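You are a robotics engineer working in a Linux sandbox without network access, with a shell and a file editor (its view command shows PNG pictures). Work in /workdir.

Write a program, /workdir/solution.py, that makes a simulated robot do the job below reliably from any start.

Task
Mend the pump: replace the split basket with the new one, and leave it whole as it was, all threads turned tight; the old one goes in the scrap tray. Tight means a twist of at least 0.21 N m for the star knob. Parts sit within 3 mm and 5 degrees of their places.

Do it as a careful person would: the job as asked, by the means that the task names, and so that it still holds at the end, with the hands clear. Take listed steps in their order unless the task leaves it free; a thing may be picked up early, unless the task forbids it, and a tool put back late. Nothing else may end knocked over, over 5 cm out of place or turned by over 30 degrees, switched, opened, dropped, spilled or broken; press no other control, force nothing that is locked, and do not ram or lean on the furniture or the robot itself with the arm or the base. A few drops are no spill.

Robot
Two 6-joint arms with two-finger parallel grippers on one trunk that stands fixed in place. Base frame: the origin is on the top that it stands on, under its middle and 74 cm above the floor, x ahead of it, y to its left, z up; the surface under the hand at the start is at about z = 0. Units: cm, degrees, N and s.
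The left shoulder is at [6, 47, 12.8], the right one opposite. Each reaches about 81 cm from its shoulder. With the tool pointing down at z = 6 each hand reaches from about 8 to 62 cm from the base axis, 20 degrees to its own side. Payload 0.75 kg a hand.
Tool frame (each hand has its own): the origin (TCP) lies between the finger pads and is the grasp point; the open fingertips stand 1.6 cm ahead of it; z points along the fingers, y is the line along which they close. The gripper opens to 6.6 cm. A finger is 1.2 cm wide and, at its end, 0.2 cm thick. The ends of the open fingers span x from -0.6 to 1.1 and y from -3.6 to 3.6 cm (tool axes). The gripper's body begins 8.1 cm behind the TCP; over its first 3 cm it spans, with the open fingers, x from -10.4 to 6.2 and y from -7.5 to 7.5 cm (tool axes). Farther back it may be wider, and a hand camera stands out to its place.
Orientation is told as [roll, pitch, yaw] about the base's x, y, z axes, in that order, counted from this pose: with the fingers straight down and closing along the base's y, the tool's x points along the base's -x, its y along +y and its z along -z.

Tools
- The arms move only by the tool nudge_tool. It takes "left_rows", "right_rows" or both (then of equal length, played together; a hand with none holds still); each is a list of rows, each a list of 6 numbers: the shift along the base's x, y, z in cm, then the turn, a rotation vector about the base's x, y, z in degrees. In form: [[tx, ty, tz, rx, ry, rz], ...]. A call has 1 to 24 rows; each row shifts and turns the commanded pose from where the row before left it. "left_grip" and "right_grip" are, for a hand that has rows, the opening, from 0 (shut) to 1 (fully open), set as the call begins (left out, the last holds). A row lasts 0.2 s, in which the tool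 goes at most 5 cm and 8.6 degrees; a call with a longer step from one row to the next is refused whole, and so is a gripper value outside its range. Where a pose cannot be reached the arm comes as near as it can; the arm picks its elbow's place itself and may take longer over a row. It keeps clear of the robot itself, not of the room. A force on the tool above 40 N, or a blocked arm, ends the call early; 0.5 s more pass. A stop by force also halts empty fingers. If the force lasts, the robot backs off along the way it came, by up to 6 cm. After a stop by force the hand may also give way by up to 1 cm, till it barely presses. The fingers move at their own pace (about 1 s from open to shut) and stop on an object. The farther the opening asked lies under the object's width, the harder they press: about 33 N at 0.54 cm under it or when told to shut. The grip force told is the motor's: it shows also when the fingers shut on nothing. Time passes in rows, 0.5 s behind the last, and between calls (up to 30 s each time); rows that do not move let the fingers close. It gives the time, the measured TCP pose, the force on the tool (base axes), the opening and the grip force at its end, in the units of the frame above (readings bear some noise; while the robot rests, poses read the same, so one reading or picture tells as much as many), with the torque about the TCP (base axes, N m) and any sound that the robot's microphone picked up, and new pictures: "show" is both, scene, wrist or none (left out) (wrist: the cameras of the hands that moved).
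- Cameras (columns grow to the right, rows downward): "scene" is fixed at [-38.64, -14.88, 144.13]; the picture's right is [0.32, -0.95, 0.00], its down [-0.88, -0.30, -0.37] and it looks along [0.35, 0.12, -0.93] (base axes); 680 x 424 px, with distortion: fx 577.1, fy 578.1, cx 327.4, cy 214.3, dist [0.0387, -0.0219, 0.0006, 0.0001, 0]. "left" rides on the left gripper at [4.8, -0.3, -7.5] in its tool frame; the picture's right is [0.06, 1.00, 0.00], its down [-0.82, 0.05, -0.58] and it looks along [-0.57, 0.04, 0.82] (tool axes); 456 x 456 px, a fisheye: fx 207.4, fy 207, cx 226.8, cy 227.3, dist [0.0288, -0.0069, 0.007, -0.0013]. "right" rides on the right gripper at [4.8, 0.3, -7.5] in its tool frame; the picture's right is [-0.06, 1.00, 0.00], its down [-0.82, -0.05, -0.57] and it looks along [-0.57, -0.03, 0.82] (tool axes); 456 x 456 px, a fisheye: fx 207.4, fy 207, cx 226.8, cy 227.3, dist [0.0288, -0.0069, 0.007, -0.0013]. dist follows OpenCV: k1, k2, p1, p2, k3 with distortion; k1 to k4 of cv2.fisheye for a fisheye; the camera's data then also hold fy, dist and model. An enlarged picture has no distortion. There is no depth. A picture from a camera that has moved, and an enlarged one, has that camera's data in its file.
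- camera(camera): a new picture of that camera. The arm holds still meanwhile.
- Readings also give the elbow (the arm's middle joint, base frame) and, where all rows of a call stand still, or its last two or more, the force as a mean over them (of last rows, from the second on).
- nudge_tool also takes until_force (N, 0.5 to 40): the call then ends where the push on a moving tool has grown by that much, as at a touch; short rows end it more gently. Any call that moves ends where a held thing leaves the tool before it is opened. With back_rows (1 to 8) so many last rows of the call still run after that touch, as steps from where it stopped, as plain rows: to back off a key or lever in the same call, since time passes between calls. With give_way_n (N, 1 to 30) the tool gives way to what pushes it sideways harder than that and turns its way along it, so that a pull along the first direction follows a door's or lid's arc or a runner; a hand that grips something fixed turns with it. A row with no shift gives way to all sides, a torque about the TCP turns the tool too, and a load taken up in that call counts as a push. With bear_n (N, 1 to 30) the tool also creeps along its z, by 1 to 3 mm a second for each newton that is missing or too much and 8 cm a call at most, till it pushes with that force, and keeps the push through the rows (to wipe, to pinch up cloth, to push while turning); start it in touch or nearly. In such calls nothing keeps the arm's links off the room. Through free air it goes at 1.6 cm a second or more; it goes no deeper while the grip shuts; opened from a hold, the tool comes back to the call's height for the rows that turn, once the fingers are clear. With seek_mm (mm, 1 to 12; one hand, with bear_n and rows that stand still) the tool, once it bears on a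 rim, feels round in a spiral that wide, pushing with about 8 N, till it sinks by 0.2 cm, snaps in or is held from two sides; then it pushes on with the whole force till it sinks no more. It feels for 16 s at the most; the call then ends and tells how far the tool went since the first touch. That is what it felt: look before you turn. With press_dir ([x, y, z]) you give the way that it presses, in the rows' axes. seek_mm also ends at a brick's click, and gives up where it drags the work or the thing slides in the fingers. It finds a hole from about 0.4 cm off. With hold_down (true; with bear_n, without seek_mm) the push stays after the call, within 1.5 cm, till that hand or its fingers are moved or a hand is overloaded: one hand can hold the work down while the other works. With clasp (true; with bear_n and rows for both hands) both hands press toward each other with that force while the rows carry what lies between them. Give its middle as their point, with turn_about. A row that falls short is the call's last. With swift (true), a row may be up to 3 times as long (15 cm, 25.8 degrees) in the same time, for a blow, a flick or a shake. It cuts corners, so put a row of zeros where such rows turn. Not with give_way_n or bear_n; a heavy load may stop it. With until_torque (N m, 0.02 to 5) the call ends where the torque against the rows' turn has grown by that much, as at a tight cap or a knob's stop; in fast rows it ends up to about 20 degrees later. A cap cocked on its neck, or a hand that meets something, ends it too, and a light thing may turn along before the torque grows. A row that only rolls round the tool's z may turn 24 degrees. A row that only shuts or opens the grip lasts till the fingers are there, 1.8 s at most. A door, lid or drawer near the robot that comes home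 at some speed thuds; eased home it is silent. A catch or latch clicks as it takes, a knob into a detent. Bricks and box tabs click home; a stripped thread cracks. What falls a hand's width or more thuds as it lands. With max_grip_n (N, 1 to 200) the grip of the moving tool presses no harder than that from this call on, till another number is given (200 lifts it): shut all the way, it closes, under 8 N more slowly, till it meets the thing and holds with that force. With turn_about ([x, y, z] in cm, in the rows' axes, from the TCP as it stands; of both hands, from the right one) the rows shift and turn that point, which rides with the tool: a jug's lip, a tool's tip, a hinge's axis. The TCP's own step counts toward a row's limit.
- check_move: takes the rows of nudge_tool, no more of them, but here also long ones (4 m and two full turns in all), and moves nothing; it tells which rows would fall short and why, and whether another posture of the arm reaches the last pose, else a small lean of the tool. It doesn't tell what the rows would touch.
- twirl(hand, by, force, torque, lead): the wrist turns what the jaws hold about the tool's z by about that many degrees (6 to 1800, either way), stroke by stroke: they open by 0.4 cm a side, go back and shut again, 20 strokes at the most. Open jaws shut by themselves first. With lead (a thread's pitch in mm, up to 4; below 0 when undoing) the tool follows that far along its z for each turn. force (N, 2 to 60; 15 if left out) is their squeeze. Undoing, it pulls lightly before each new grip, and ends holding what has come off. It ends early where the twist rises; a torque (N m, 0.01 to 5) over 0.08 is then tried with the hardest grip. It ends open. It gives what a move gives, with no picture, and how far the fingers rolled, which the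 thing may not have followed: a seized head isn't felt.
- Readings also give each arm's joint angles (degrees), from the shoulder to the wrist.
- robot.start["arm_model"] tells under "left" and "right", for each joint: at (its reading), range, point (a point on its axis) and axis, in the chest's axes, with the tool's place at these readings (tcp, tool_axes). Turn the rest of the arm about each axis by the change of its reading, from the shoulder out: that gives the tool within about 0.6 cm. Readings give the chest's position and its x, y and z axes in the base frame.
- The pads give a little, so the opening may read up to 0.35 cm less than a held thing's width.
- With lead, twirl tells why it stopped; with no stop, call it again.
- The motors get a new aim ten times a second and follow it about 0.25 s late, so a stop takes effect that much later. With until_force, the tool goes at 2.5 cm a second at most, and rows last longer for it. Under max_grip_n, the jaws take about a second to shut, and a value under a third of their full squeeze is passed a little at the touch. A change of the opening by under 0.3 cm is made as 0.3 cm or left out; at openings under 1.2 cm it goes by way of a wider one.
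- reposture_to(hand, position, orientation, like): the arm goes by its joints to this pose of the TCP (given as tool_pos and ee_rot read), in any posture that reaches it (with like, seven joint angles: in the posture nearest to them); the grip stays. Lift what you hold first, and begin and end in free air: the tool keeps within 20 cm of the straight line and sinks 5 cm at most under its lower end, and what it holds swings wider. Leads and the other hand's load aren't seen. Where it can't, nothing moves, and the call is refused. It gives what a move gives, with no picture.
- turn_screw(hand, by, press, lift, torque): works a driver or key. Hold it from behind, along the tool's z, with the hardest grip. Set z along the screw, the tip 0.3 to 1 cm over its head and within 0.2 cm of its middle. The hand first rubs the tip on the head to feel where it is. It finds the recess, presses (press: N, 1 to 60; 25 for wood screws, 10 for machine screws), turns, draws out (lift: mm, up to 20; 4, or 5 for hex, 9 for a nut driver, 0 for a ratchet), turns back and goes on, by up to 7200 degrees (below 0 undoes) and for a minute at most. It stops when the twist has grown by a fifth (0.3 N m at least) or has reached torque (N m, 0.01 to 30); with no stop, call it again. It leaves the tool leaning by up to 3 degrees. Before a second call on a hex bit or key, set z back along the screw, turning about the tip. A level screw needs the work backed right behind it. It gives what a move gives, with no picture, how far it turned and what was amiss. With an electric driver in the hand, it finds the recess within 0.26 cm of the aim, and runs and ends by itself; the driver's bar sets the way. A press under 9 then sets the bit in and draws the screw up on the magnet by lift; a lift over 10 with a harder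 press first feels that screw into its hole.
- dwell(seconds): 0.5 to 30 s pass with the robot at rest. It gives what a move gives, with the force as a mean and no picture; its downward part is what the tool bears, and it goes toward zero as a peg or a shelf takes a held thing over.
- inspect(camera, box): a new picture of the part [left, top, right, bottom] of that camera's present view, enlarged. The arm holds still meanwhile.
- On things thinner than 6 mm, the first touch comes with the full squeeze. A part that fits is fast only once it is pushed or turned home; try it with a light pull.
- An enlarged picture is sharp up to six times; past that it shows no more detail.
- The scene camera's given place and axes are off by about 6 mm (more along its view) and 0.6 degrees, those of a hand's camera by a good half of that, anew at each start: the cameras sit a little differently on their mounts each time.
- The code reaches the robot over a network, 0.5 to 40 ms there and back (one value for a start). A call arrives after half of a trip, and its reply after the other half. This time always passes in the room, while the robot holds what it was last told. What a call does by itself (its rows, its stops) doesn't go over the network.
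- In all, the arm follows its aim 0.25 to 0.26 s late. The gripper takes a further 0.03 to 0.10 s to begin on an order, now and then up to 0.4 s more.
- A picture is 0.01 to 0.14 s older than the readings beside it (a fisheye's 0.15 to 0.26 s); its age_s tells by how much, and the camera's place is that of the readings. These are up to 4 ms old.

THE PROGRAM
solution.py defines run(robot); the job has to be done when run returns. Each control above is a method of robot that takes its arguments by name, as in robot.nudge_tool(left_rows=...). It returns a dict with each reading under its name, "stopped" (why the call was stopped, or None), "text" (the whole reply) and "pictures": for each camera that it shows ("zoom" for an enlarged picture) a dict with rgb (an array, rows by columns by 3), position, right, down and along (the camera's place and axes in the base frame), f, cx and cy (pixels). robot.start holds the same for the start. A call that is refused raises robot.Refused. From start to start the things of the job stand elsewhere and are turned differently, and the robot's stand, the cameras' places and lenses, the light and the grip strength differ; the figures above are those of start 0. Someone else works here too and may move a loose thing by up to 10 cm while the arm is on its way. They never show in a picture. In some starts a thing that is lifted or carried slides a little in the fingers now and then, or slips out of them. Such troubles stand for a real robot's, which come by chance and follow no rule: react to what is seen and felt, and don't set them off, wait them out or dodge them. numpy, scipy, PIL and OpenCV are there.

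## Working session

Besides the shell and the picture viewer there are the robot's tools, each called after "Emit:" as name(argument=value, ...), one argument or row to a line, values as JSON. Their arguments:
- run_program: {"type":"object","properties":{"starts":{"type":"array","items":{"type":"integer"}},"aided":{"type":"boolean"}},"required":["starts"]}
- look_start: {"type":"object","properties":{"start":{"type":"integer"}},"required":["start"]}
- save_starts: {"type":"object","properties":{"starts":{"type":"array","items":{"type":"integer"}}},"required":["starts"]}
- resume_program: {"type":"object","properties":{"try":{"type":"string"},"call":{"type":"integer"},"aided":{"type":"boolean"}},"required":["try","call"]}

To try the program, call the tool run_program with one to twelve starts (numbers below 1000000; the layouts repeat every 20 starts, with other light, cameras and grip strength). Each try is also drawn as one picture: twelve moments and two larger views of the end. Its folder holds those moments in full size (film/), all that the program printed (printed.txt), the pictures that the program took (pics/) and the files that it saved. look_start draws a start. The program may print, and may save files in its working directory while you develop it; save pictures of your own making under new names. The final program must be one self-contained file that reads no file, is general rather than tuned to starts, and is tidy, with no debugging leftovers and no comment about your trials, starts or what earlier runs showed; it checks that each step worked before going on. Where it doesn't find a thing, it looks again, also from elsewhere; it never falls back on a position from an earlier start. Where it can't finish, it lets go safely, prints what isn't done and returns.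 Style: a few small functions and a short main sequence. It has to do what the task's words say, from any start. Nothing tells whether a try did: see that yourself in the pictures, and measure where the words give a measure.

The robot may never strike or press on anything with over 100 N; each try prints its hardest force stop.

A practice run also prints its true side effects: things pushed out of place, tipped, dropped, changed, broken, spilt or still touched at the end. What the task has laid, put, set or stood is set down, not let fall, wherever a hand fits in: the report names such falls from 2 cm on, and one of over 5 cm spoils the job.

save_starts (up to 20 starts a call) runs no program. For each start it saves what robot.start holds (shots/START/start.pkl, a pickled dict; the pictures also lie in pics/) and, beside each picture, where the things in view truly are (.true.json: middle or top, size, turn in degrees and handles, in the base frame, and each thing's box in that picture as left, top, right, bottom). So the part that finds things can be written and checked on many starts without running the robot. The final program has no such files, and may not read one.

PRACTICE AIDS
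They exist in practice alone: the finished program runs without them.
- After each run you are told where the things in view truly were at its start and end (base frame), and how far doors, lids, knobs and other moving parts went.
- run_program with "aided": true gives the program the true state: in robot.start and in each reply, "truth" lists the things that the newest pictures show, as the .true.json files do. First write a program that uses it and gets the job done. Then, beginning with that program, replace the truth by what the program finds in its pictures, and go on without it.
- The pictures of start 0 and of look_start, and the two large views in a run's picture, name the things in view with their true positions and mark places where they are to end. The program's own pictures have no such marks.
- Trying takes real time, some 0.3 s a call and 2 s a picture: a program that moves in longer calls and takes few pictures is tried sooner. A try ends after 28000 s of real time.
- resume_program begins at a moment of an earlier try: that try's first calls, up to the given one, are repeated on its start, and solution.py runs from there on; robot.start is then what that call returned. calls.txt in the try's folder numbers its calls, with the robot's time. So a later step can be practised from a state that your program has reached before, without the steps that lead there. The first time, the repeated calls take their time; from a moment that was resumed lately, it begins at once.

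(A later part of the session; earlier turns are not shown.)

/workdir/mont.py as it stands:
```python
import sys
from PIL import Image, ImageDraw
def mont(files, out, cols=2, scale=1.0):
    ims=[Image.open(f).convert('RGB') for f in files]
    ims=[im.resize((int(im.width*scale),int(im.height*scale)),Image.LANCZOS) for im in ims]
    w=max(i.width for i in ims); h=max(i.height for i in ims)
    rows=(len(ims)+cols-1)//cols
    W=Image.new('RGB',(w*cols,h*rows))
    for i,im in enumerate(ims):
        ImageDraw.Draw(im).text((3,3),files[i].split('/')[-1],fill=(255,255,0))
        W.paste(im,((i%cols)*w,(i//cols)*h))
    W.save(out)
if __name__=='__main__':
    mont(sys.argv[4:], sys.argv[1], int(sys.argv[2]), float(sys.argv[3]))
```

View /workdir/pics/m.png

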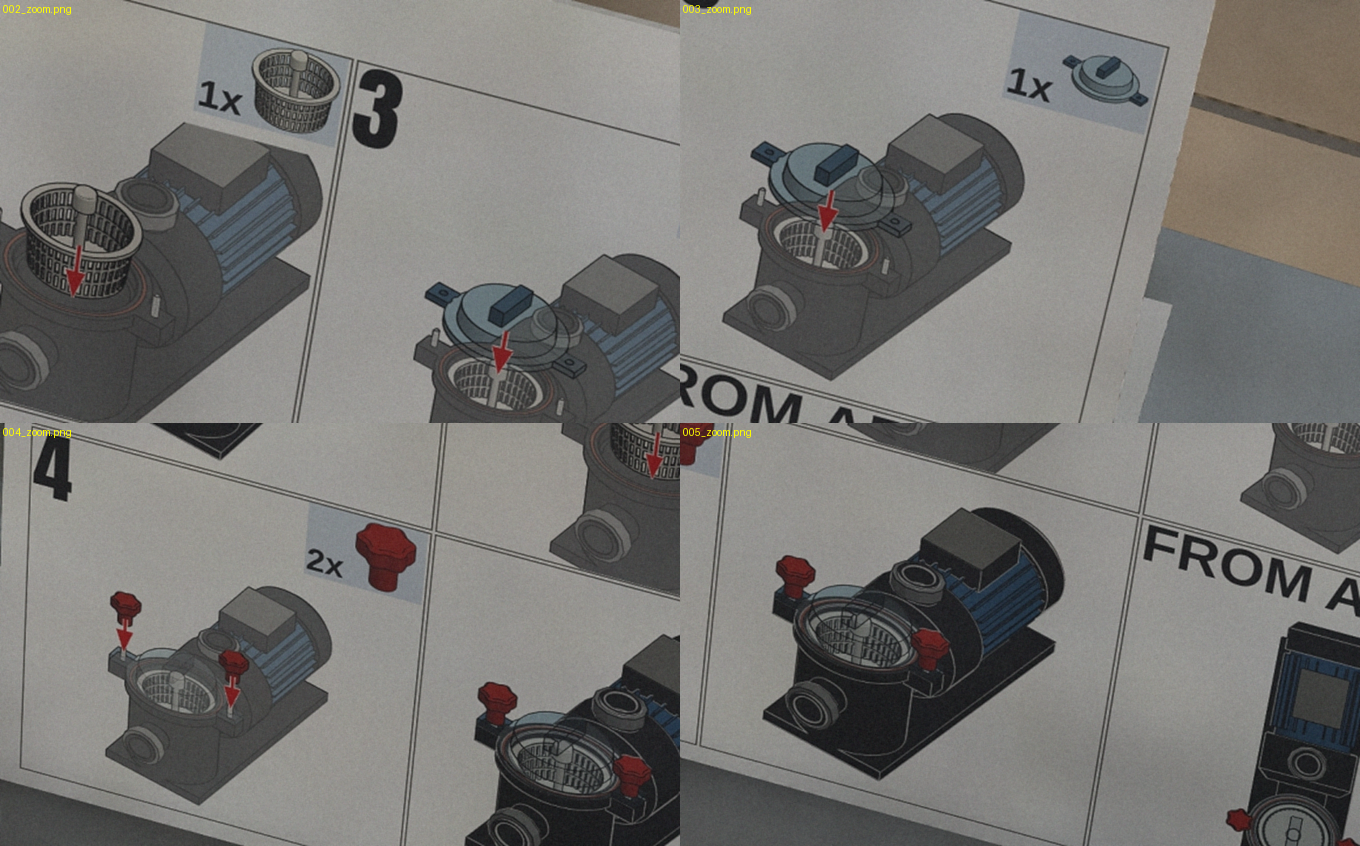

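```bash
cd /workdir; mkdir -p dev; cat > dev/lib0.py <<'EOF'
import numpy as np, pickle
from scipy.spatial.transform import Rotation as Rot
R0 = np.diag([-1.,1.,-1.])
def rpy2R(a): return Rot.from_euler('xyz', a, degrees=True).as_matrix() @ R0
def R2rpy(R): return Rot.from_matrix(R @ R0).as_euler('xyz', degrees=True)
def rv(R): return Rot.from_matrix(R).as_rotvec(degrees=True)
def vr(v): return Rot.from_rotvec(v, degrees=True).as_matrix()
np.set_printoptions(precision=2, suppress=True, linewidth=200)
LOG=[]
class Arm:
    def __init__(s, robot, h):
        s.robot, s.h = robot, h
        s.take(robot.start)
    def take(s, r):
        s.r = r
        s.p = np.array(r[s.h+'_tool_pos']); s.R = rpy2R(r[s.h+'_ee_rot'])
        s.q = np.array(r[s.h+'_joint angles']); s.w = r[s.h+'_width']
        s.F = np.array(r[s.h+'_contact_force']); s.M=np.array(r[s.h+'_moment'])
        return r
    def nudge(s, rows, grip=None, **kw):
        kw[s.h+'_rows'] = [list(map(float,r)) for r in rows]
        if grip is not None: kw[s.h+'_grip'] = grip
        return s.take(s.robot.nudge_tool(**kw))
    def shift(s, d, w=(0,0,0), step=3.0, n=None, **kw):
        d=np.array(d,float); w=np.array(w,float)
        n = n or int(max(1,np.ceil(np.linalg.norm(d)/step),np.ceil(np.linalg.norm(w)/8)))
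        row = np.r_[d,w]/n
        while n>0:
            k=min(n,24); r=s.nudge([row]*k, **kw); n-=k
            if r['stopped']: print('STOP',r['stopped']); break
        return r
    def go(s, p, rpy, **kw):
        R = rpy2R(rpy) if np.ndim(rpy)==1 else rpy
        return s.shift(np.array(p)-s.p, rv(R@s.R.T), **kw)
    def show(s, tag=''):
        print(tag, s.h[0], 'p',s.p,'rpy',R2rpy(s.R),'w',s.w,'F',s.F,'M',s.M,'t',s.r['time_s'])
    def pic(s, box=None, tag=''):
        if box is None: r=s.robot.camera(camera=s.h); p=r['pictures'][s.h]
        else: r=s.robot.inspect(camera=s.h, box=box); p=r['pictures']['zoom']
        LOG.append(dict(tag=tag,hand=s.h,pic=p,p=s.p,R=s.R,q=s.q,w=s.w,truth=r.get('truth')))
        return p
def thing(truth, name):
    return [t for t in truth if t['name']==name]
def dump(name='log.pkl'):
    pickle.dump(LOG, open(name,'wb'))
EOF
cat > dev/e1.py <<'EOF'
def run(robot):
    L=Arm(robot,'left'); Rr=Arm(robot,'right')
    c=np.array(thing(robot.start['truth'],'strainer lid')[0]['centre']); c[2]=0
    Rr.go([28,-35,32],[0,0,0]); Rr.show()
    L.take(Rr.r)
    for k,(d,a) in enumerate([([0,6.8,28],[0,0,0]),([0,6.8,22],[0,0,0]),([0,6.8,22],[0,0,-45]),([0,6.8,22],[0,0,-90]),([0,6.8,22],[0,0,45]),([0,6.8,22],[0,0,90]),([0,0,24],[0,0,0]),([-4,0,24],[0,0,0])]):
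        tgt=c+d
        for i in range(3):
            r=L.go(tgt,a); print(k,i,'err',L.p-tgt, rv(L.R@rpy2R(a).T),'F',L.F,'M',L.M, r['time_s'])
        print(L.q)
        L.pic(tag=str(k))
    print(r['text'])
    p=L.pic(box=[128,60,328,260]); print({k:(v if k!='rgb' else v.shape) for k,v in p.items()})
    dump()
EOF
cat dev/lib0.py dev/e1.py > solution.py
```

```text
(no output)
```

Emit:
run_program(
  starts=[11],
  aided=true,
)

```text
start 11: the program ran to its end; ended at 29 s after 34 calls; force stops 0; side effects: none; picture: runs/006_start11/film.png
truly, at the start (base frame, cm): new basket middle [27.9, 24.0, 4.0], turned -50.0 degrees; strainer lid middle [21.0, -1.0, 14.4], turned -90.0 degrees; star knob middle [21.0, 5.8, 15.1], turned -90.0 degrees; star knob middle [21.0, -7.8, 15.1], turned -90.0 degrees; poolpump scrap top [24.3, -26.0, 0.4], turned -121.0 degrees; pool pump middle [31.4, -1.0, 7.3], turned -90.0 degrees; scrap tray middle [24.3, -26.0, 1.4], turned -121.0 degrees; pool pump leaflet middle [48.4, 33.0, 13.3], turned -91.0 degrees
truly, at the end (base frame, cm): new basket middle [27.9, 24.0, 4.0], turned -50.0 degrees; strainer lid middle [21.0, -1.0, 14.4], turned -90.0 degrees; star knob middle [21.0, 5.8, 15.1], turned -90.0 degrees; star knob middle [21.0, -7.8, 15.1], turned -90.0 degrees; poolpump scrap top [24.3, -26.0, 0.4], turned -121.0 degrees; pool pump middle [31.4, -1.0, 7.3], turned -90.0 degrees; scrap tray middle [24.3, -26.0, 1.4], turned -121.0 degrees
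 F [-2.5  5.9 -3. ] M [-0.04 -0.03  0.11] 11.9
3 1 err [-0.1 -0.1  0. ] [-0.1  0.3 -0. ] F [-1.3  2.4 -0.8] M [0.03 0.02 0.06] 12.6
3 2 err [ 0.08 -0.06 -0.01] [-0.1  0.  -0.1] F [-2.   2.2 -1.3] M [-0.07  0.05  0.08] 13.3
[ 69.9  16.    0.   70.3   0.   93.7 -20.2]
4 0 err [0.14 0.15 0.01] [ 2.33  0.2  -0.38] F [-3.8 10.6 -5.7] M [-0.08 -0.08 -0.12] 17.2
4 1 err [ 0.19 -0.42 -0.52] [0.57 0.   0.1 ] F [  4.2 -12.8   3.7] M [ 0.1  -0.06 -0.04] 18.2
4 2 err [ 0.09 -0.13 -0.11] [ 0.07 -0.21  0.2 ] F [  3.5 -11.3   4.2] M [ 0.   -0.08  0.03] 18.9
[ 70.   16.1   0.   70.2  -0.2  93.6 115.1]
5 0 err [0.13 0.26 0.09] [ 0.6 -0.8 -0.2] F [ 1.1 -3.6 -1.5] M [-0.1   0.02 -0.09] 20.6
5 1 err [-0.09  0.12  0.1 ] [ 0.3 -0.3  0.3] F [ 0.8 -0.7 -1. ] M [ 0.04 -0.08 -0.07] 21.3
5 2 err [-0.1  -0.17  0.1 ] [-0.5 -0.2 -0.1] F [ 1.5 -6.2  2.2] M [ 0.13 -0.04  0.1 ] 22.0
[ 70.2  15.6   0.   70.6   0.   93.2 160.1]
6 0 err [0.01 0.28 0.22] [1.19 1.91 0.58] F [-4.1 13.4 -6.9] M [-0.05  0.01  0.09] 25.1
6 1 err [ 0.08 -0.4  -0.91] [ 0.8  0.3 -0. ] F [  5.9 -19.2   7.3] M [0.07 0.07 0.1 ] 25.8
6 2 err [-0.01 -0.02 -0.24] [ 0.5  0.2 -0.1] F [-1.1  2.3 -5.7] M [-0.09 -0.07  0.11] 26.5
[ 72.7  35.2   0.   35.6   0.1 109.8  72.5]
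7 0 err [ 0.01 -0.16  0.46] [-0.5 -0.4 -0.7] F [  4.9 -17.1   6.2] M [ 0.12 -0.01 -0.07] 27.4
7 1 err [-0.05 -0.02  0.02] [-0.2 -0.2  0.2] F [  3.4 -17.5   6.7] M [ 0.08 -0.04 -0.07] 28.1
7 2 err [-0.14  0.14 -0.02] [0.2 0.  0.2] F [-0.4  2.4 -3.9] M [-0.11 -0.07  0.04] 28.8
[ 77.2  30.4   0.   43.7   0.  106.2  77.3]
time_s: 28.8
left_tool_pos: [16.86, -0.86, 23.98]
left_ee_rot: [0.2, 0.0, 0.2]
left_contact_force: [-0.4, 2.4, -3.9]
left_moment: [-0.11, -0.07, 0.04]
left_width: 6.6
left_grasp_force: 0.0
left_joint angles: [77.2, 30.4, 0.0, 43.7, 0.0, 106.2, 77.3]
left_elbow: [10.48, 27.19, 35.71]
right_tool_pos: [28.18, -35.06, 32.37]
right_ee_rot: [0.2, 0.3, -0.2]
right_contact_force: [0.3, 1.8, 0.7]
right_moment: [-0.01, -0.04, -0.09]
right_width: 6.6
right_grasp_force: 0.0
right_joint angles: [28.0, -17.4, 0.0, 89.7, 0.4, 108.0, 28.3]
right_elbow: [3.11, -48.58, 43.2]
left joints allow a turn about the tool's z of: [250.0, -90.0]
chest position: [0.0, -0.01, 12.81]
chest axes: [[1.0, 0.0, 0.0], [0.0, 1.0, 0.0], [0.0, 0.0, 1.0]]
{'position': array([12.07, -1.24, 31.43]), 'right': array([-0.06,  1.  ,  0.  ]), 'down': array([0.82, 0.05, 0.58]), 'along': array([ 0.57,  0.04, -0.82]), 'f': 339.0, 'cx': 224.5, 'cy': 390.3, 'age_s': 0.229, 'rgb': (456, 456, 3)}
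```

```bash
cd /workdir; head -24 runs/006_start11/printed.txt; ls runs/006_start11 runs/006_start11/pics; python3 mont.py pics/m.png 3 1.0 $(ls runs/006_start11/pics/*_left.png | tail -8) runs/006_start11/pics/*zoom.png
```

```text
 r p [ 28.29 -34.93  32.39] rpy [ 0.2  0.2 -0.3] w 6.6 F [5.2 3.7 5.2] M [ 0.   -0.1  -0.13] t 2.1
0 0 err [0.01 0.24 0.42] [-0.6 -0.3 -0.1] F [ 1.9 -0.4  4.3] M [ 0.09  0.08 -0.14] 3.2
0 1 err [ 0.1  0.  -0.4] [ 0.4  0.1 -0. ] F [-2.2  9.  -5.7] M [-0.1   0.   -0.07] 4.0
0 2 err [ 0.   -0.05 -0.37] [ 0.6  0.1 -0. ] F [-1.3  8.6 -4.4] M [ 0.01 -0.03 -0.09] 4.7
[ 70.1  18.7   0.   55.2   0.  106.7  70. ]
1 0 err [ 0.05 -0.31 -0.18] [ 0.4  0.1 -0.1] F [  5.3 -11.4   3.3] M [ 0.1  -0.06 -0.1 ] 5.6
1 1 err [-0.06 -0.05 -0.13] [ 0.  -0.1  0.1] F [  4.3 -11.3   3.5] M [ 0.09 -0.01 -0.07] 6.3
1 2 err [-0.08 -0.01 -0.08] [-0.1 -0.1  0.1] F [ 2.  -6.5  0.9] M [-0.09 -0.08  0.05] 7.0
[70.1 15.6  0.  70.9  0.  93.3 70.2]
2 0 err [-0.31  0.42  0.18] [0.28 1.7  0.31] F [-1.6  4.5 -5. ] M [-0.06 -0.14  0.11] 8.8
2 1 err [0.23 0.13 0.29] [-0.57  0.28  0.1 ] F [-4.1  7.6 -5. ] M [0.1  0.09 0.06] 9.5
2 2 err [0.02 0.   0.26] [-0.43 -0.28 -0.5 ] F [-2.8  9.  -3.3] M [-0.09  0.03 -0.12] 10.2
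[70.1 15.5  0.  70.4 -0.2 93.6 24.5]
3 0 err [-0.2  -0.02  0.03] [0.1 0.5 0.2] F [-2.5  5.9 -3. ] M [-0.04 -0.03  0.11] 11.9
3 1 err [-0.1 -0.1  0. ] [-0.1  0.3 -0. ] F [-1.3  2.4 -0.8] M [0.03 0.02 0.06] 12.6
3 2 err [ 0.08 -0.06 -0.01] [-0.1  0.  -0.1] F [-2.   2.2 -1.3] M [-0.07  0.05  0.08] 13.3
[ 69.9  16.    0.   70.3   0.   93.7 -20.2]
4 0 err [0.14 0.15 0.01] [ 2.33  0.2  -0.38] F [-3.8 10.6 -5.7] M [-0.08 -0.08 -0.12] 17.2
4 1 err [ 0.19 -0.42 -0.52] [0.57 0.   0.1 ] F [  4.2 -12.8   3.7] M [ 0.1  -0.06 -0.04] 18.2
4 2 err [ 0.09 -0.13 -0.11] [ 0.07 -0.21  0.2 ] F [  3.5 -11.3   4.2] M [ 0.   -0.08  0.03] 18.9
[ 70.   16.1   0.   70.2  -0.2  93.6 115.1]
5 0 err [0.13 0.26 0.09] [ 0.6 -0.8 -0.2] F [ 1.1 -3.6 -1.5] M [-0.1   0.02 -0.09] 20.6
5 1 err [-0.09  0.12  0.1 ] [ 0.3 -0.3  0.3] F [ 0.8 -0.7 -1. ] M [ 0.04 -0.08 -0.07] 21.3
5 2 err [-0.1  -0.17  0.1 ] [-0.5 -0.2 -0.1] F [ 1.5 -6.2  2.2] M [ 0.13 -0.04  0.1 ] 22.0
runs/006_start11:
calls.txt
film
film.png
log.pkl
pics
printed.txt
solution.py

runs/006_start11/pics:
000_left.json
000_left.png
000_right.json
000_right.png
000_scene.json
000_scene.png
005_left.json
005_left.png
010_left.json
010_left.png
014_left.json
014_left.png
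019_left.json
019_left.png
024_left.json
024_left.png
028_left.json
028_left.png
033_left.json
033_left.png
037_left.json
037_left.png
038_zoom.json
038_zoom.png
```

View /workdir/pics/m.png

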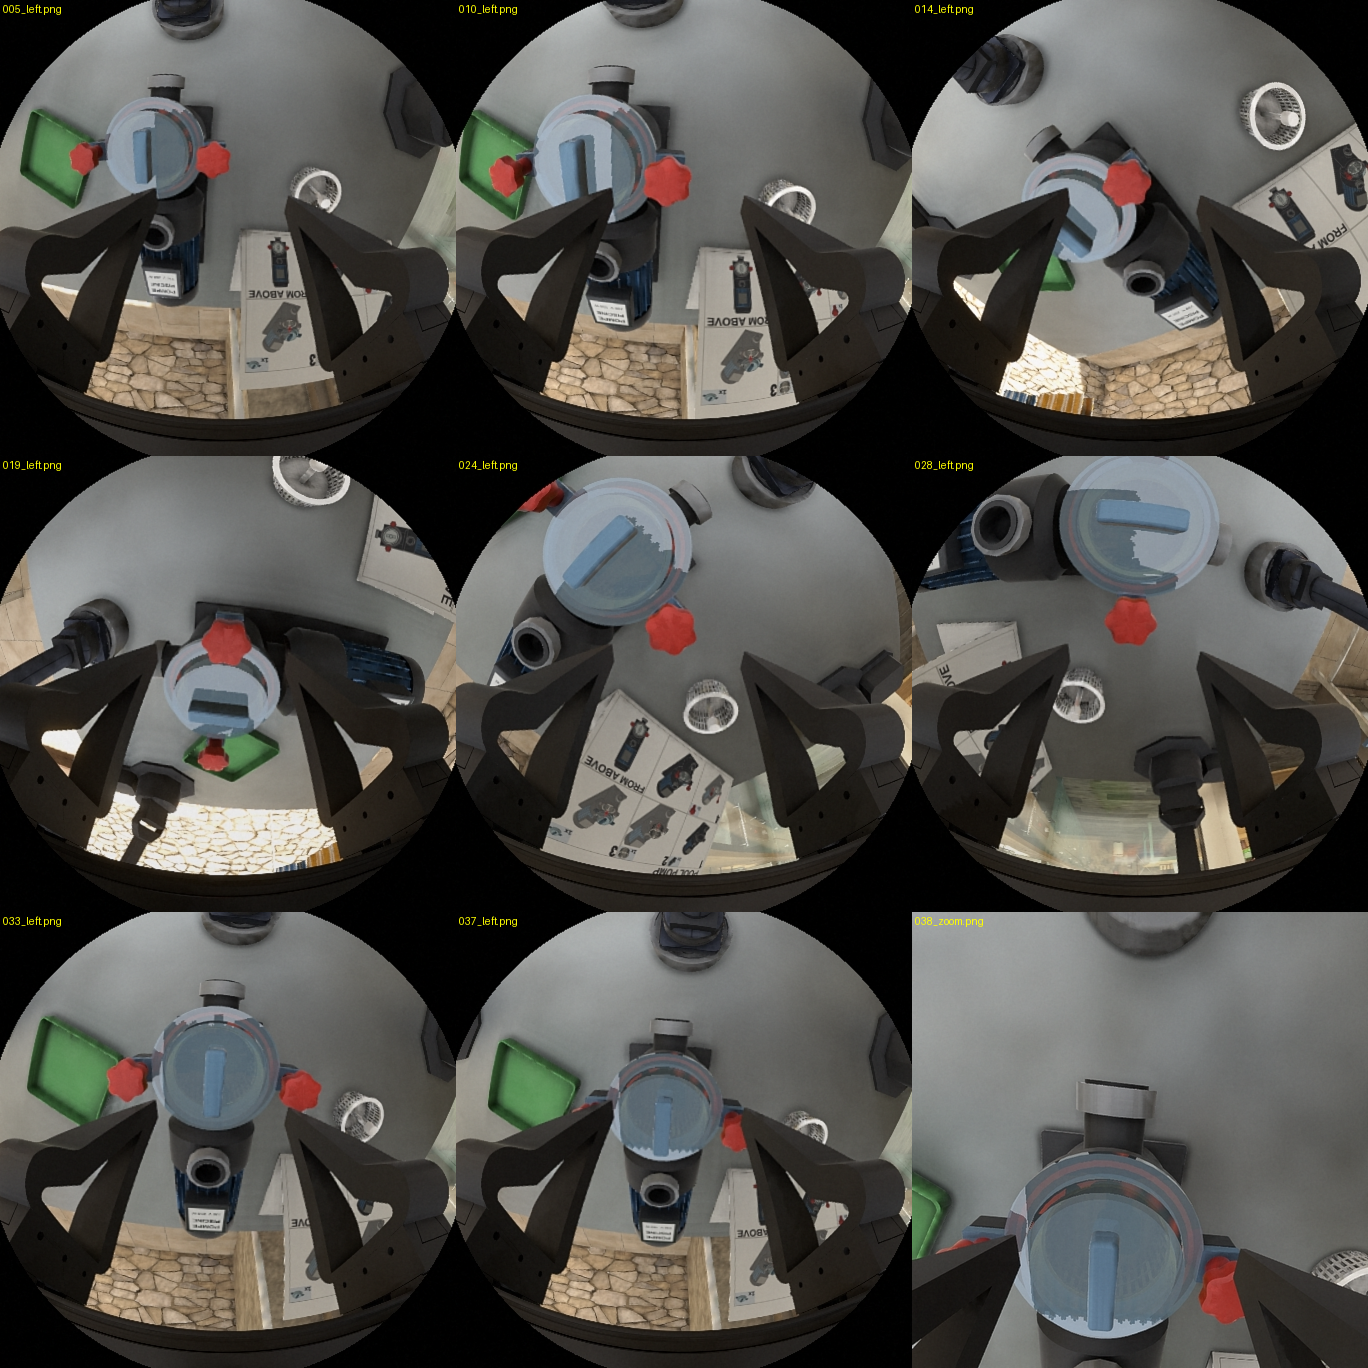

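```bash
cd /workdir; cat >> dev/lib0.py <<'EOF'
CALLS=[]
class Spy:
    def __init__(s, robot): s._r=robot; s.start=robot.start; s.Refused=robot.Refused; CALLS.append(('start',{}, {k:v for k,v in robot.start.items() if k!='pictures'}))
    def __getattr__(s, n):
        f=getattr(s._r,n)
        def g(**kw):
            r=f(**kw); CALLS.append((n,kw,{k:v for k,v in r.items() if k!='pictures'})); return r
        return g
def dumpc(): pickle.dump(CALLS, open('calls.pkl','wb'))
EOF
cat > dev/e2.py <<'EOF'
def run(robot):
    robot=Spy(robot)
    rng=np.random.default_rng(0)
    L=Arm(robot,'left'); Rr=Arm(robot,'right')
    c=np.array(thing(robot.start['truth'],'strainer lid')[0]['centre']); c[2]=0
    Rr.go([28,-35,32],[0,0,0]); L.take(Rr.r)
    L.go(c+[0,6.8,24],[0,0,0])
    L.nudge([[0]*6]*3)
    for ax in range(6):
        st=0.12 if ax<3 else 0.4
        for sg,n in ((1,8),(-1,16),(1,8)):
            for i in range(n):
                row=np.zeros(6); row[ax]=sg*st; L.nudge([row])
    off=np.zeros(6)
    for i in range(60):
        sc=rng.choice([0.3,1,3])
        new=np.clip(off+rng.normal(size=6)*sc*[1,1,1,2,2,2],[-5,-5,-3,-8,-8,-20],[5,5,5,8,8,20])
        L.shift((new-off)[:3],(new-off)[3:],step=1.0); off=new
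        if i%3==0: L.nudge([[0]*6]*3)
    print(robot.check_move(left_rows=[[0,0,1,0,0,0]]))
    dumpc()
EOF
cat dev/lib0.py dev/e2.py > solution.py
```

```text
(no output)
```

Emit:
run_program(
  starts=[11],
  aided=true,
)

```text
start 11: the program ran to its end; ended at 228 s after 276 calls; force stops 0; side effects: none; picture: runs/007_start11/film.png
truly, at the start (base frame, cm): new basket middle [27.9, 24.0, 4.0], turned -50.0 degrees; strainer lid middle [21.0, -1.0, 14.4], turned -90.0 degrees; star knob middle [21.0, 5.8, 15.1], turned -90.0 degrees; star knob middle [21.0, -7.8, 15.1], turned -90.0 degrees; poolpump scrap top [24.3, -26.0, 0.4], turned -121.0 degrees; pool pump middle [31.4, -1.0, 7.3], turned -90.0 degrees; scrap tray middle [24.3, -26.0, 1.4], turned -121.0 degrees; pool pump leaflet middle [48.4, 33.0, 13.3], turned -91.0 degrees
truly, at the end (base frame, cm): new basket middle [27.9, 24.0, 4.0], turned -50.0 degrees; strainer lid middle [21.0, -1.0, 14.4], turned -90.0 degrees; star knob middle [21.0, 5.8, 15.1], turned -90.0 degrees; star knob middle [21.0, -7.8, 15.1], turned -90.0 degrees; poolpump scrap top [24.3, -26.0, 0.4], turned -121.0 degrees; pool pump middle [31.4, -1.0, 7.3], turned -90.0 degrees; scrap tray middle [24.3, -26.0, 1.4], turned -121.0 degrees; pool pump leaflet middle [48.4, 33.0, 13.3], turned -91.0 degrees
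{'stopped': None, 'text': 'every row is in reach', 'every row is in reach': '', 'truth': [{'name': 'new basket', 'centre': [27.9, 24.0, 4.0], 'size': [8.8, 8.8, 8.0], 'yaw': -50.0, 'tilt': 0, 'foot_top_z': [0.0, 8.0]}, {'name': 'strainer lid', 'centre': [21.0, -1.0, 14.4], 'size': [16.0, 11.4, 5.2], 'yaw': -90.0, 'tilt': 0, 'foot_top_z': [11.8, 17.0]}, {'name': 'star knob', 'centre': [21.0, 5.8, 15.1], 'size': [2.9, 3.4, 3.6], 'yaw': -90.0, 'tilt': 0, 'foot_top_z': [13.3, 16.9]}, {'name': 'star knob', 'centre': [21.0, -7.8, 15.1], 'size': [2.9, 3.4, 3.6], 'yaw': -90.0, 'tilt': 0, 'foot_top_z': [13.3, 16.9]}, {'name': 'poolpump scrap', 'top': [24.3, -26.0, 0.4], 'size': [16.4, 14.4], 'yaw': -121.0}, {'name': 'pool pump', 'centre': [31.4, -1.0, 7.3], 'size': [16.0, 38.4, 14.6], 'yaw': -90.0, 'tilt': 0, 'foot_top_z': [0.0, 14.6]}, {'name': 'scrap tray', 'centre': [24.3, -26.0, 1.4], 'size': [17.0, 15.0, 2.8], 'yaw': -121.0, 'tilt': 0, 'foot_top_z': [0.0, 2.8]}, {'name': 'pool pump leaflet', 'centre': [48.4, 33.0, 13.3], 'size': [42.0, 19.3, 26.5], 'yaw': -91.0, 'tilt': 0, 'foot_top_z': [0.0, 26.5]}], 'pictures': {}}
```

```bash
cd /workdir; python3 -c "import matplotlib; print(matplotlib.__version__)"; cat > dev/kin.py <<'EOF'
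import numpy as np
from scipy.spatial.transform import Rotation as Rot
from lib0 import *
J6=[0,1,3,4,5,6]
class Kin:
    def __init__(s, m, chest=(0,0,12.8)):
        s.q0=np.array(m['at'])[J6]; s.pt=np.array(m['point'])[J6]+chest; s.ax=np.array(m['axis'])[J6]
        s.ax/=np.linalg.norm(s.ax,axis=1)[:,None]
        s.tcp=np.array(m['tcp'])+chest; u,_,v=np.linalg.svd(np.array(m['tool_axes']).T); s.R=u@v
    def fk(s,q):
        R=np.eye(3); t=np.zeros(3); P=[];A=[]
        for p,a,d in zip(s.pt,s.ax,q-s.q0):
            P.append(R@p+t); A.append(R@a)
            Rj=vr(a*d); t=t+R@(p-Rj@p); R=R@Rj
        p=R@s.tcp+t
        J=np.array([np.r_[np.cross(a,p-c)*np.pi/180,a] for a,c in zip(A,P)]).T
        return p,R@s.R,J
    def ik(s,p,R,q):
        q=np.array(q,float)
        for i in range(20):
            pp,RR,J=s.fk(q); e=np.r_[p-pp,rv(R@RR.T)]
            q+=np.linalg.solve(J,e)
            if abs(e).max()<1e-5: break
        return q
EOF
cat > dev/a2.py <<'EOF'
from kin import *
import matplotlib; matplotlib.use('Agg'); import matplotlib.pyplot as plt
C=pickle.load(open('../runs/007_start11/calls.pkl','rb'))
st=C[0][2]; K=Kin(st['arm_model']['left'])
p=np.array(st['left_tool_pos']); R=rpy2R(st['left_ee_rot']); q=K.q0.copy()
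Q=[];QC=[];T=[];E=[];QR=[]
for n,kw,r in C[1:]:
    if n!='nudge_tool' or 'left_rows' not in kw: continue
    for row in kw['left_rows']: p=p+row[:3]; R=vr(row[3:])@R
    qr=np.array(r['left_joint angles'])[J6]
    pm=np.array(r['left_tool_pos']); Rm=rpy2R(r['left_ee_rot'])
    qm=K.ik(pm,Rm,qr); qc=K.ik(p,R,qm)
    J=K.fk(qm)[2].copy(); J[:3]*=180/np.pi/100
    T.append(J.T@np.r_[r['left_contact_force'],r['left_moment']]); Q.append(qm);QC.append(qc);QR.append(qr)
    E.append(np.r_[pm-p,rv(Rm@R.T)])
Q,QC,T,E,QR=map(np.array,(Q,QC,T,E,QR))
print('model vs read',(Q-QR).mean(0),(Q-QR).std(0))
f,a=plt.subplots(6,3,figsize=(17,11))
for j in range(6):
    a[j,0].plot(QC[:195,j],'.-',ms=2);a[j,0].plot(Q[:195,j],'.-',ms=2)
    a[j,1].plot(QC[:,j]-Q[:,j],'.-',ms=2); a[j,2].plot(QC[:,j]-Q[:,j],T[:,j],'.')
plt.tight_layout(); plt.savefig('../pics/m.png',dpi=90)
EOF
cd dev; python3 a2.py
```

```text
Traceback (most recent call last):
  File "<string>", line 1, in <module>
    import matplotlib; print(matplotlib.__version__)
    ^^^^^^^^^^^^^^^^^
ModuleNotFoundError: No module named 'matplotlib'
Traceback (most recent call last):
  File "/workdir/dev/a2.py", line 2, in <module>
    import matplotlib; matplotlib.use('Agg'); import matplotlib.pyplot as plt
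    ^^^^^^^^^^^^^^^^^
ModuleNotFoundError: No module named 'matplotlib'
```

```bash
cd /workdir/dev; cat > plot.py <<'EOF'
import numpy as np
from PIL import Image, ImageDraw
COL=[(0,80,220),(220,60,0),(0,150,0),(150,0,150),(0,150,150),(120,120,0)]
def grid(panels, cols, out='/workdir/pics/m.png', w=480, h=170):
    rows=(len(panels)+cols-1)//cols
    W=Image.new('RGB',(w*cols,h*rows),'white'); d=ImageDraw.Draw(W)
    for i,(title,series) in enumerate(panels):
        x0,y0=(i%cols)*w+45,(i//cols)*h+12; pw,ph=w-55,h-28
        S=[(np.arange(len(s[1])) if s[0] is None else np.array(s[0],float),np.array(s[1],float),s[2] if len(s)>2 else '-') for s in series]
        xs=np.concatenate([s[0] for s in S]); ys=np.concatenate([s[1] for s in S])
        xa,xb,ya,yb=np.nanmin(xs),np.nanmax(xs)+1e-9,np.nanmin(ys),np.nanmax(ys)+1e-9
        d.rectangle([x0,y0,x0+pw,y0+ph],outline='gray'); d.text((x0,y0-11),title,fill='black')
        d.text((x0-42,y0),'%.2f'%yb,fill='black'); d.text((x0-42,y0+ph-10),'%.2f'%ya,fill='black')
        d.text((x0,y0+ph+1),'%.2f'%xa,fill='black'); d.text((x0+pw-30,y0+ph+1),'%.2f'%xb,fill='black')
        if ya<0<yb: yy=y0+ph*yb/(yb-ya); d.line([x0,yy,x0+pw,yy],fill=(210,210,210))
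        if xa<0<xb: xx=x0-pw*xa/(xb-xa); d.line([xx,y0,xx,y0+ph],fill=(210,210,210))
        for k,(x,y,m) in enumerate(S):
            P=[(x0+pw*(a-xa)/(xb-xa),y0+ph*(yb-b)/(yb-ya)) for a,b in zip(x,y) if np.isfinite(b)]
            if '-' in m: d.line(P,fill=COL[k%6])
            if '.' in m:
                for a,b in P: d.ellipse([a-1,b-1,a+1,b+1],fill=COL[k%6])
    W.save(out)
EOF
sed -i '/matplotlib/d; /^f,a=plt/,$d' a2.py; cat >> a2.py <<'EOF'
from plot import grid
P=[]
for j in range(6):
    P+=[('q%d cmd/meas'%j,[(None,QC[:195,j]),(None,Q[:195,j])]),('cmd-meas',[(None,QC[:,j]-Q[:,j],'.-')]),('tau vs err',[(QC[:,j]-Q[:,j],T[:,j],'.')])]
grid(P,3)
EOF
python3 a2.py
```

```text
model vs read [ 0.   -0.   -0.01 -0.    0.    0.01] [0.04 0.05 0.07 0.04 0.06 0.05]
```

View /workdir/pics/m.png

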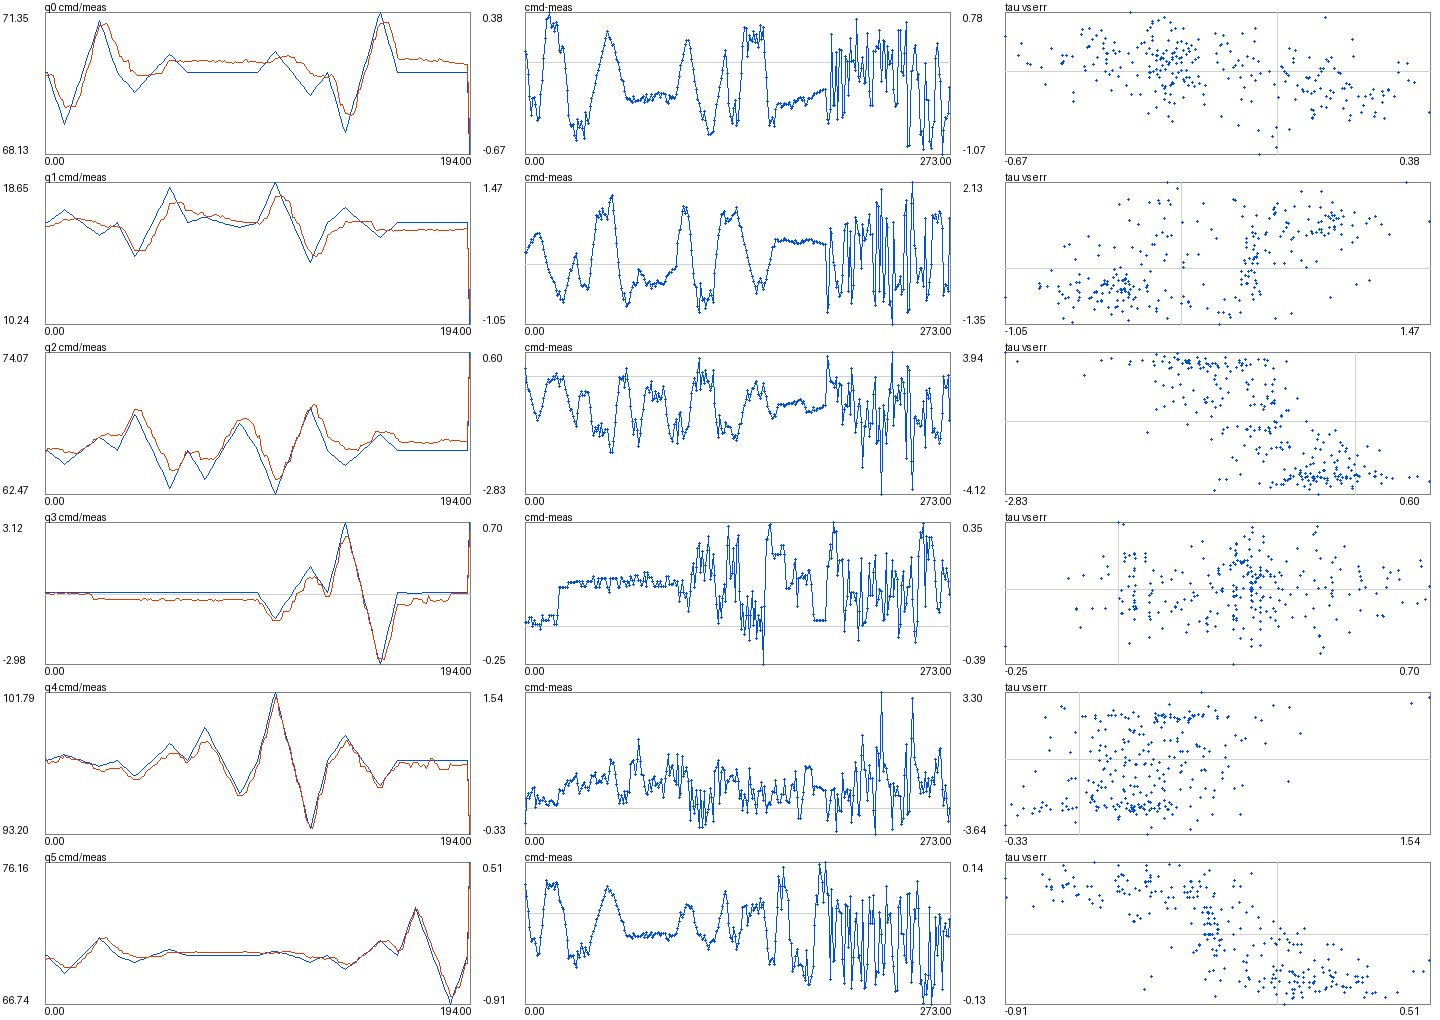

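```bash
cd /workdir; cat > dev/arm1.py <<'EOF'
J6=[0,1,3,4,5,6]
PLAY=np.array([0.38,0.85,0.95,0.22,0.2,0.38])
class Hand(Arm):
    def __init__(s, robot, h):
        m=robot.start['arm_model'][h]; chest=np.array(robot.start['chest position'])
        s.q0=np.array(m['at'])[J6]; s.pt=np.array(m['point'])[J6]+chest; s.ax=np.array(m['axis'])[J6]
        s.ax/=np.linalg.norm(s.ax,axis=1)[:,None]
        s.tcp=np.array(m['tcp'])+chest; u,_,v=np.linalg.svd(np.array(m['tool_axes']).T); s.Rt=u@v
        Arm.__init__(s,robot,h); s.resync()
    def resync(s):
        s.cp,s.cR=s.p.copy(),s.R.copy(); s.mid=np.zeros(6)
    def fk(s,q):
        R=np.eye(3); t=np.zeros(3); P=[];A=[]
        for p,a,d in zip(s.pt,s.ax,q-s.q0):
            P.append(R@p+t); A.append(R@a)
            Rj=vr(a*d); t=t+R@(p-Rj@p); R=R@Rj
        p=R@s.tcp+t
        J=np.array([np.r_[np.cross(a,p-c)*np.pi/180,a] for a,c in zip(A,P)]).T
        return p,R@s.Rt,J
    def ik(s,p,R,q):
        q=np.array(q,float)
        for i in range(20):
            pp,RR,J=s.fk(q); e=np.r_[p-pp,rv(R@RR.T)]
            if abs(e).max()<1e-3: break
            q+=np.linalg.solve(J,e)
        return q
    def take(s,r):
        Arm.take(s,r); s.j=s.ik(s.p,s.R,s.q[J6]); return r
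    def move(s,p,R,step=2.5,gain=1.0,hold=0,**kw):
        d=np.array(p)-s.p; w=rv(R@s.R.T)
        n=int(max(1,np.ceil(np.linalg.norm(d)/step),np.ceil(np.linalg.norm(w)/6)))
        q=s.j.copy(); off=s.ik(s.cp,s.cR,q)-q; poses=[]
        for k in range(1,n+1):
            qn=s.ik(s.p+d*k/n,vr(w*k/n)@s.R,q); dq=qn-q; q=qn
            mv=abs(dq)*n>DEAD
            off=np.where(mv,s.mid+gain*np.sign(dq)*PLAY,s.mid+np.clip(off-s.mid,-.6*PLAY,.6*PLAY))
            poses.append(s.fk(q+off)[:2])
        rows=[]
        for pp,RR in poses:
            rows.append(np.r_[pp-s.cp,rv(RR@s.cR.T)]); s.cp,s.cR=pp,RR
        rows+= [np.zeros(6)]*hold
        j0=s.j.copy()
        for i in range(0,len(rows),24):
            r=s.nudge(rows[i:i+24],**kw)
            if r['stopped']: s.resync(); return r
        lag=s.ik(s.cp,s.cR,s.j)-s.j
        moved=(abs(s.j-j0)>0.12)&(np.sign(s.j-j0)==np.sign(dq))
        est=np.where(moved,lag-np.sign(dq)*PLAY,np.clip(s.mid,lag-PLAY,lag+PLAY))
        stuck=mv&~moved&(abs(q-s.j)>DEAD)
        s.mid=s.mid+0.7*(est-s.mid)+np.where(stuck,0.5*(q-s.j),0)
        s.dbg=(dq*n,s.j-j0,lag)
        return r
    def settle(s,p,R,tol=0.05,tries=6,vb=False,**kw):
        es=[]
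        for i in range(tries):
            s.move(p,R,**kw); e=np.linalg.norm(s.p-p); a=np.linalg.norm(rv(R@s.R.T)); es.append('%.2f/%.1f'%(e,a))
            if e<tol and a<0.5: break
        if vb: print(' '.join(es), 'mid',s.mid)
DEAD=np.array([0.03,0.04,0.05,0.1,0.1,0.15])
EOF
cat > dev/e3.py <<'EOF'
def run(robot):
    robot=Spy(robot)
    L=Hand(robot,'left'); Rr=Hand(robot,'right')
    c=np.array(thing(robot.start['truth'],'strainer lid')[0]['centre']); c[2]=0
    Rr.move([28,-40,32],R0); L.take(Rr.r)
    V=[([0,6.8,24],[0,0,0]),([0,6.8,20],[0,0,0]),([0,0,30],[0,0,0]),([8,0,24],[0,0,0]),([18,0,24],[0,0,0]),([4,12,22],[0,0,-60]),([10,14,20],[0,0,-90]),([10,0,26],[0,0,90]),([0,6.8,24],[0,0,60]),([-2,14,16],[-25,0,-80]),([6,18,12],[-40,0,-90]),([0,6.8,24],[0,0,0])]
    for k,(d,a) in enumerate(V):
        L.settle(c+d,rpy2R(a),vb=True)
        L.pic(tag=str(k)); L.pic(box=[100,30,356,286],tag=str(k)+'z')
    L.move([28,40,34],R0); Rr.take(L.r)
    V=[([0,-6.8,24],[0,0,0]),([0,0,30],[0,0,0]),([10,0,24],[0,0,0]),([4,-12,22],[0,0,60]),([10,-14,20],[0,0,90]),([6,-18,12],[40,0,90]),([0,-6.8,24],[0,0,0])]
    for k,(d,a) in enumerate(V):
        Rr.settle(c+d,rpy2R(a),vb=True)
        Rr.pic(tag=str(k)); Rr.pic(box=[100,30,356,286],tag=str(k)+'z')
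    dump(); dumpc()
EOF
cat dev/lib0.py dev/arm1.py dev/e3.py > solution.py
```

```text
(no output)
```

Emit:
run_program(
  starts=[10],
  aided=true,
)

```text
start 10: the program crashed; ended at 22 s after 34 calls; force stops 0; side effects: none; picture: runs/008_start10/film.png
truly, at the start (base frame, cm): new basket middle [20.4, 20.5, 4.0], turned 70.0 degrees; strainer lid middle [26.0, 4.0, 14.4], turned -90.0 degrees; star knob middle [26.0, 10.8, 15.1], turned -90.0 degrees; star knob middle [26.0, -2.8, 15.1], turned -90.0 degrees; poolpump scrap top [15.1, -17.1, 0.4], turned -92.0 degrees; pool pump middle [36.4, 4.0, 7.3], turned -90.0 degrees; pool pump leaflet middle [56.1, 39.1, 13.3], turned -81.0 degrees
truly, at the end (base frame, cm): new basket middle [20.4, 20.5, 4.0], turned 70.0 degrees; strainer lid middle [26.0, 4.0, 14.4], turned -90.0 degrees; star knob middle [26.0, 10.8, 15.1], turned -90.0 degrees; star knob middle [26.0, -2.8, 15.1], turned -90.0 degrees; poolpump scrap top [15.1, -17.1, 0.4], turned -92.0 degrees; pool pump middle [36.4, 4.0, 7.3], turned -90.0 degrees; scrap tray middle [15.1, -17.1, 1.4], turned -92.0 degrees; pool pump leaflet middle [56.1, 39.1, 13.3], turned -81.0 degrees
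0.97/1.4 0.78/1.0 0.60/0.6 0.34/0.3 0.31/0.3 0.25/0.5 mid [-0.11 -0.04 -0.46  0.18  0.21  0.01]
0.49/1.0 0.71/1.2 0.72/1.1 0.29/0.4 0.46/0.5 0.37/0.4 mid [-0.14 -0.12 -0.38  0.03  0.21  0.01]
0.31/0.3 0.63/1.6 0.60/1.6 0.67/1.5 0.40/1.2 0.77/2.0 mid [-0.15 -1.31  1.28  0.47  1.39 -0.08]
0.84/1.4 0.95/0.9 1.79/1.8 2.09/2.4 0.44/0.7 1.11/1.6 mid [-0.07  1.23 -2.59  0.04  1.42 -0.03]
Traceback (most recent call last):
  File "solution.py", line 121, in run
    L.settle(c+d,rpy2R(a),vb=True)
    ~~~~~~~~^^^^^^^^^^^^^^^^^^^^^^
  File "solution.py", line 110, in settle
    s.move(p,R,**kw); e=np.linalg.norm(s.p-p); a=np.linalg.norm(rv(R@s.R.T)); es.append('%.2f/%.1f'%(e,a))
    ~~~~~~^^^^^^^^^^
  File "solution.py", line 98, in move
    r=s.nudge(rows[i:i+24],**kw)
  File "solution.py", line 23, in nudge
    return s.take(s.robot.nudge_tool(**kw))
                  ~~~~~~~~~~~~~~~~~~^^^^^^
  File "solution.py", line 52, in g
    r=f(**kw); CALLS.append((n,kw,{k:v for k,v in r.items() if k!='pictures'})); return r
Refused: row 4 steps farther than a row can; nothing moved
```

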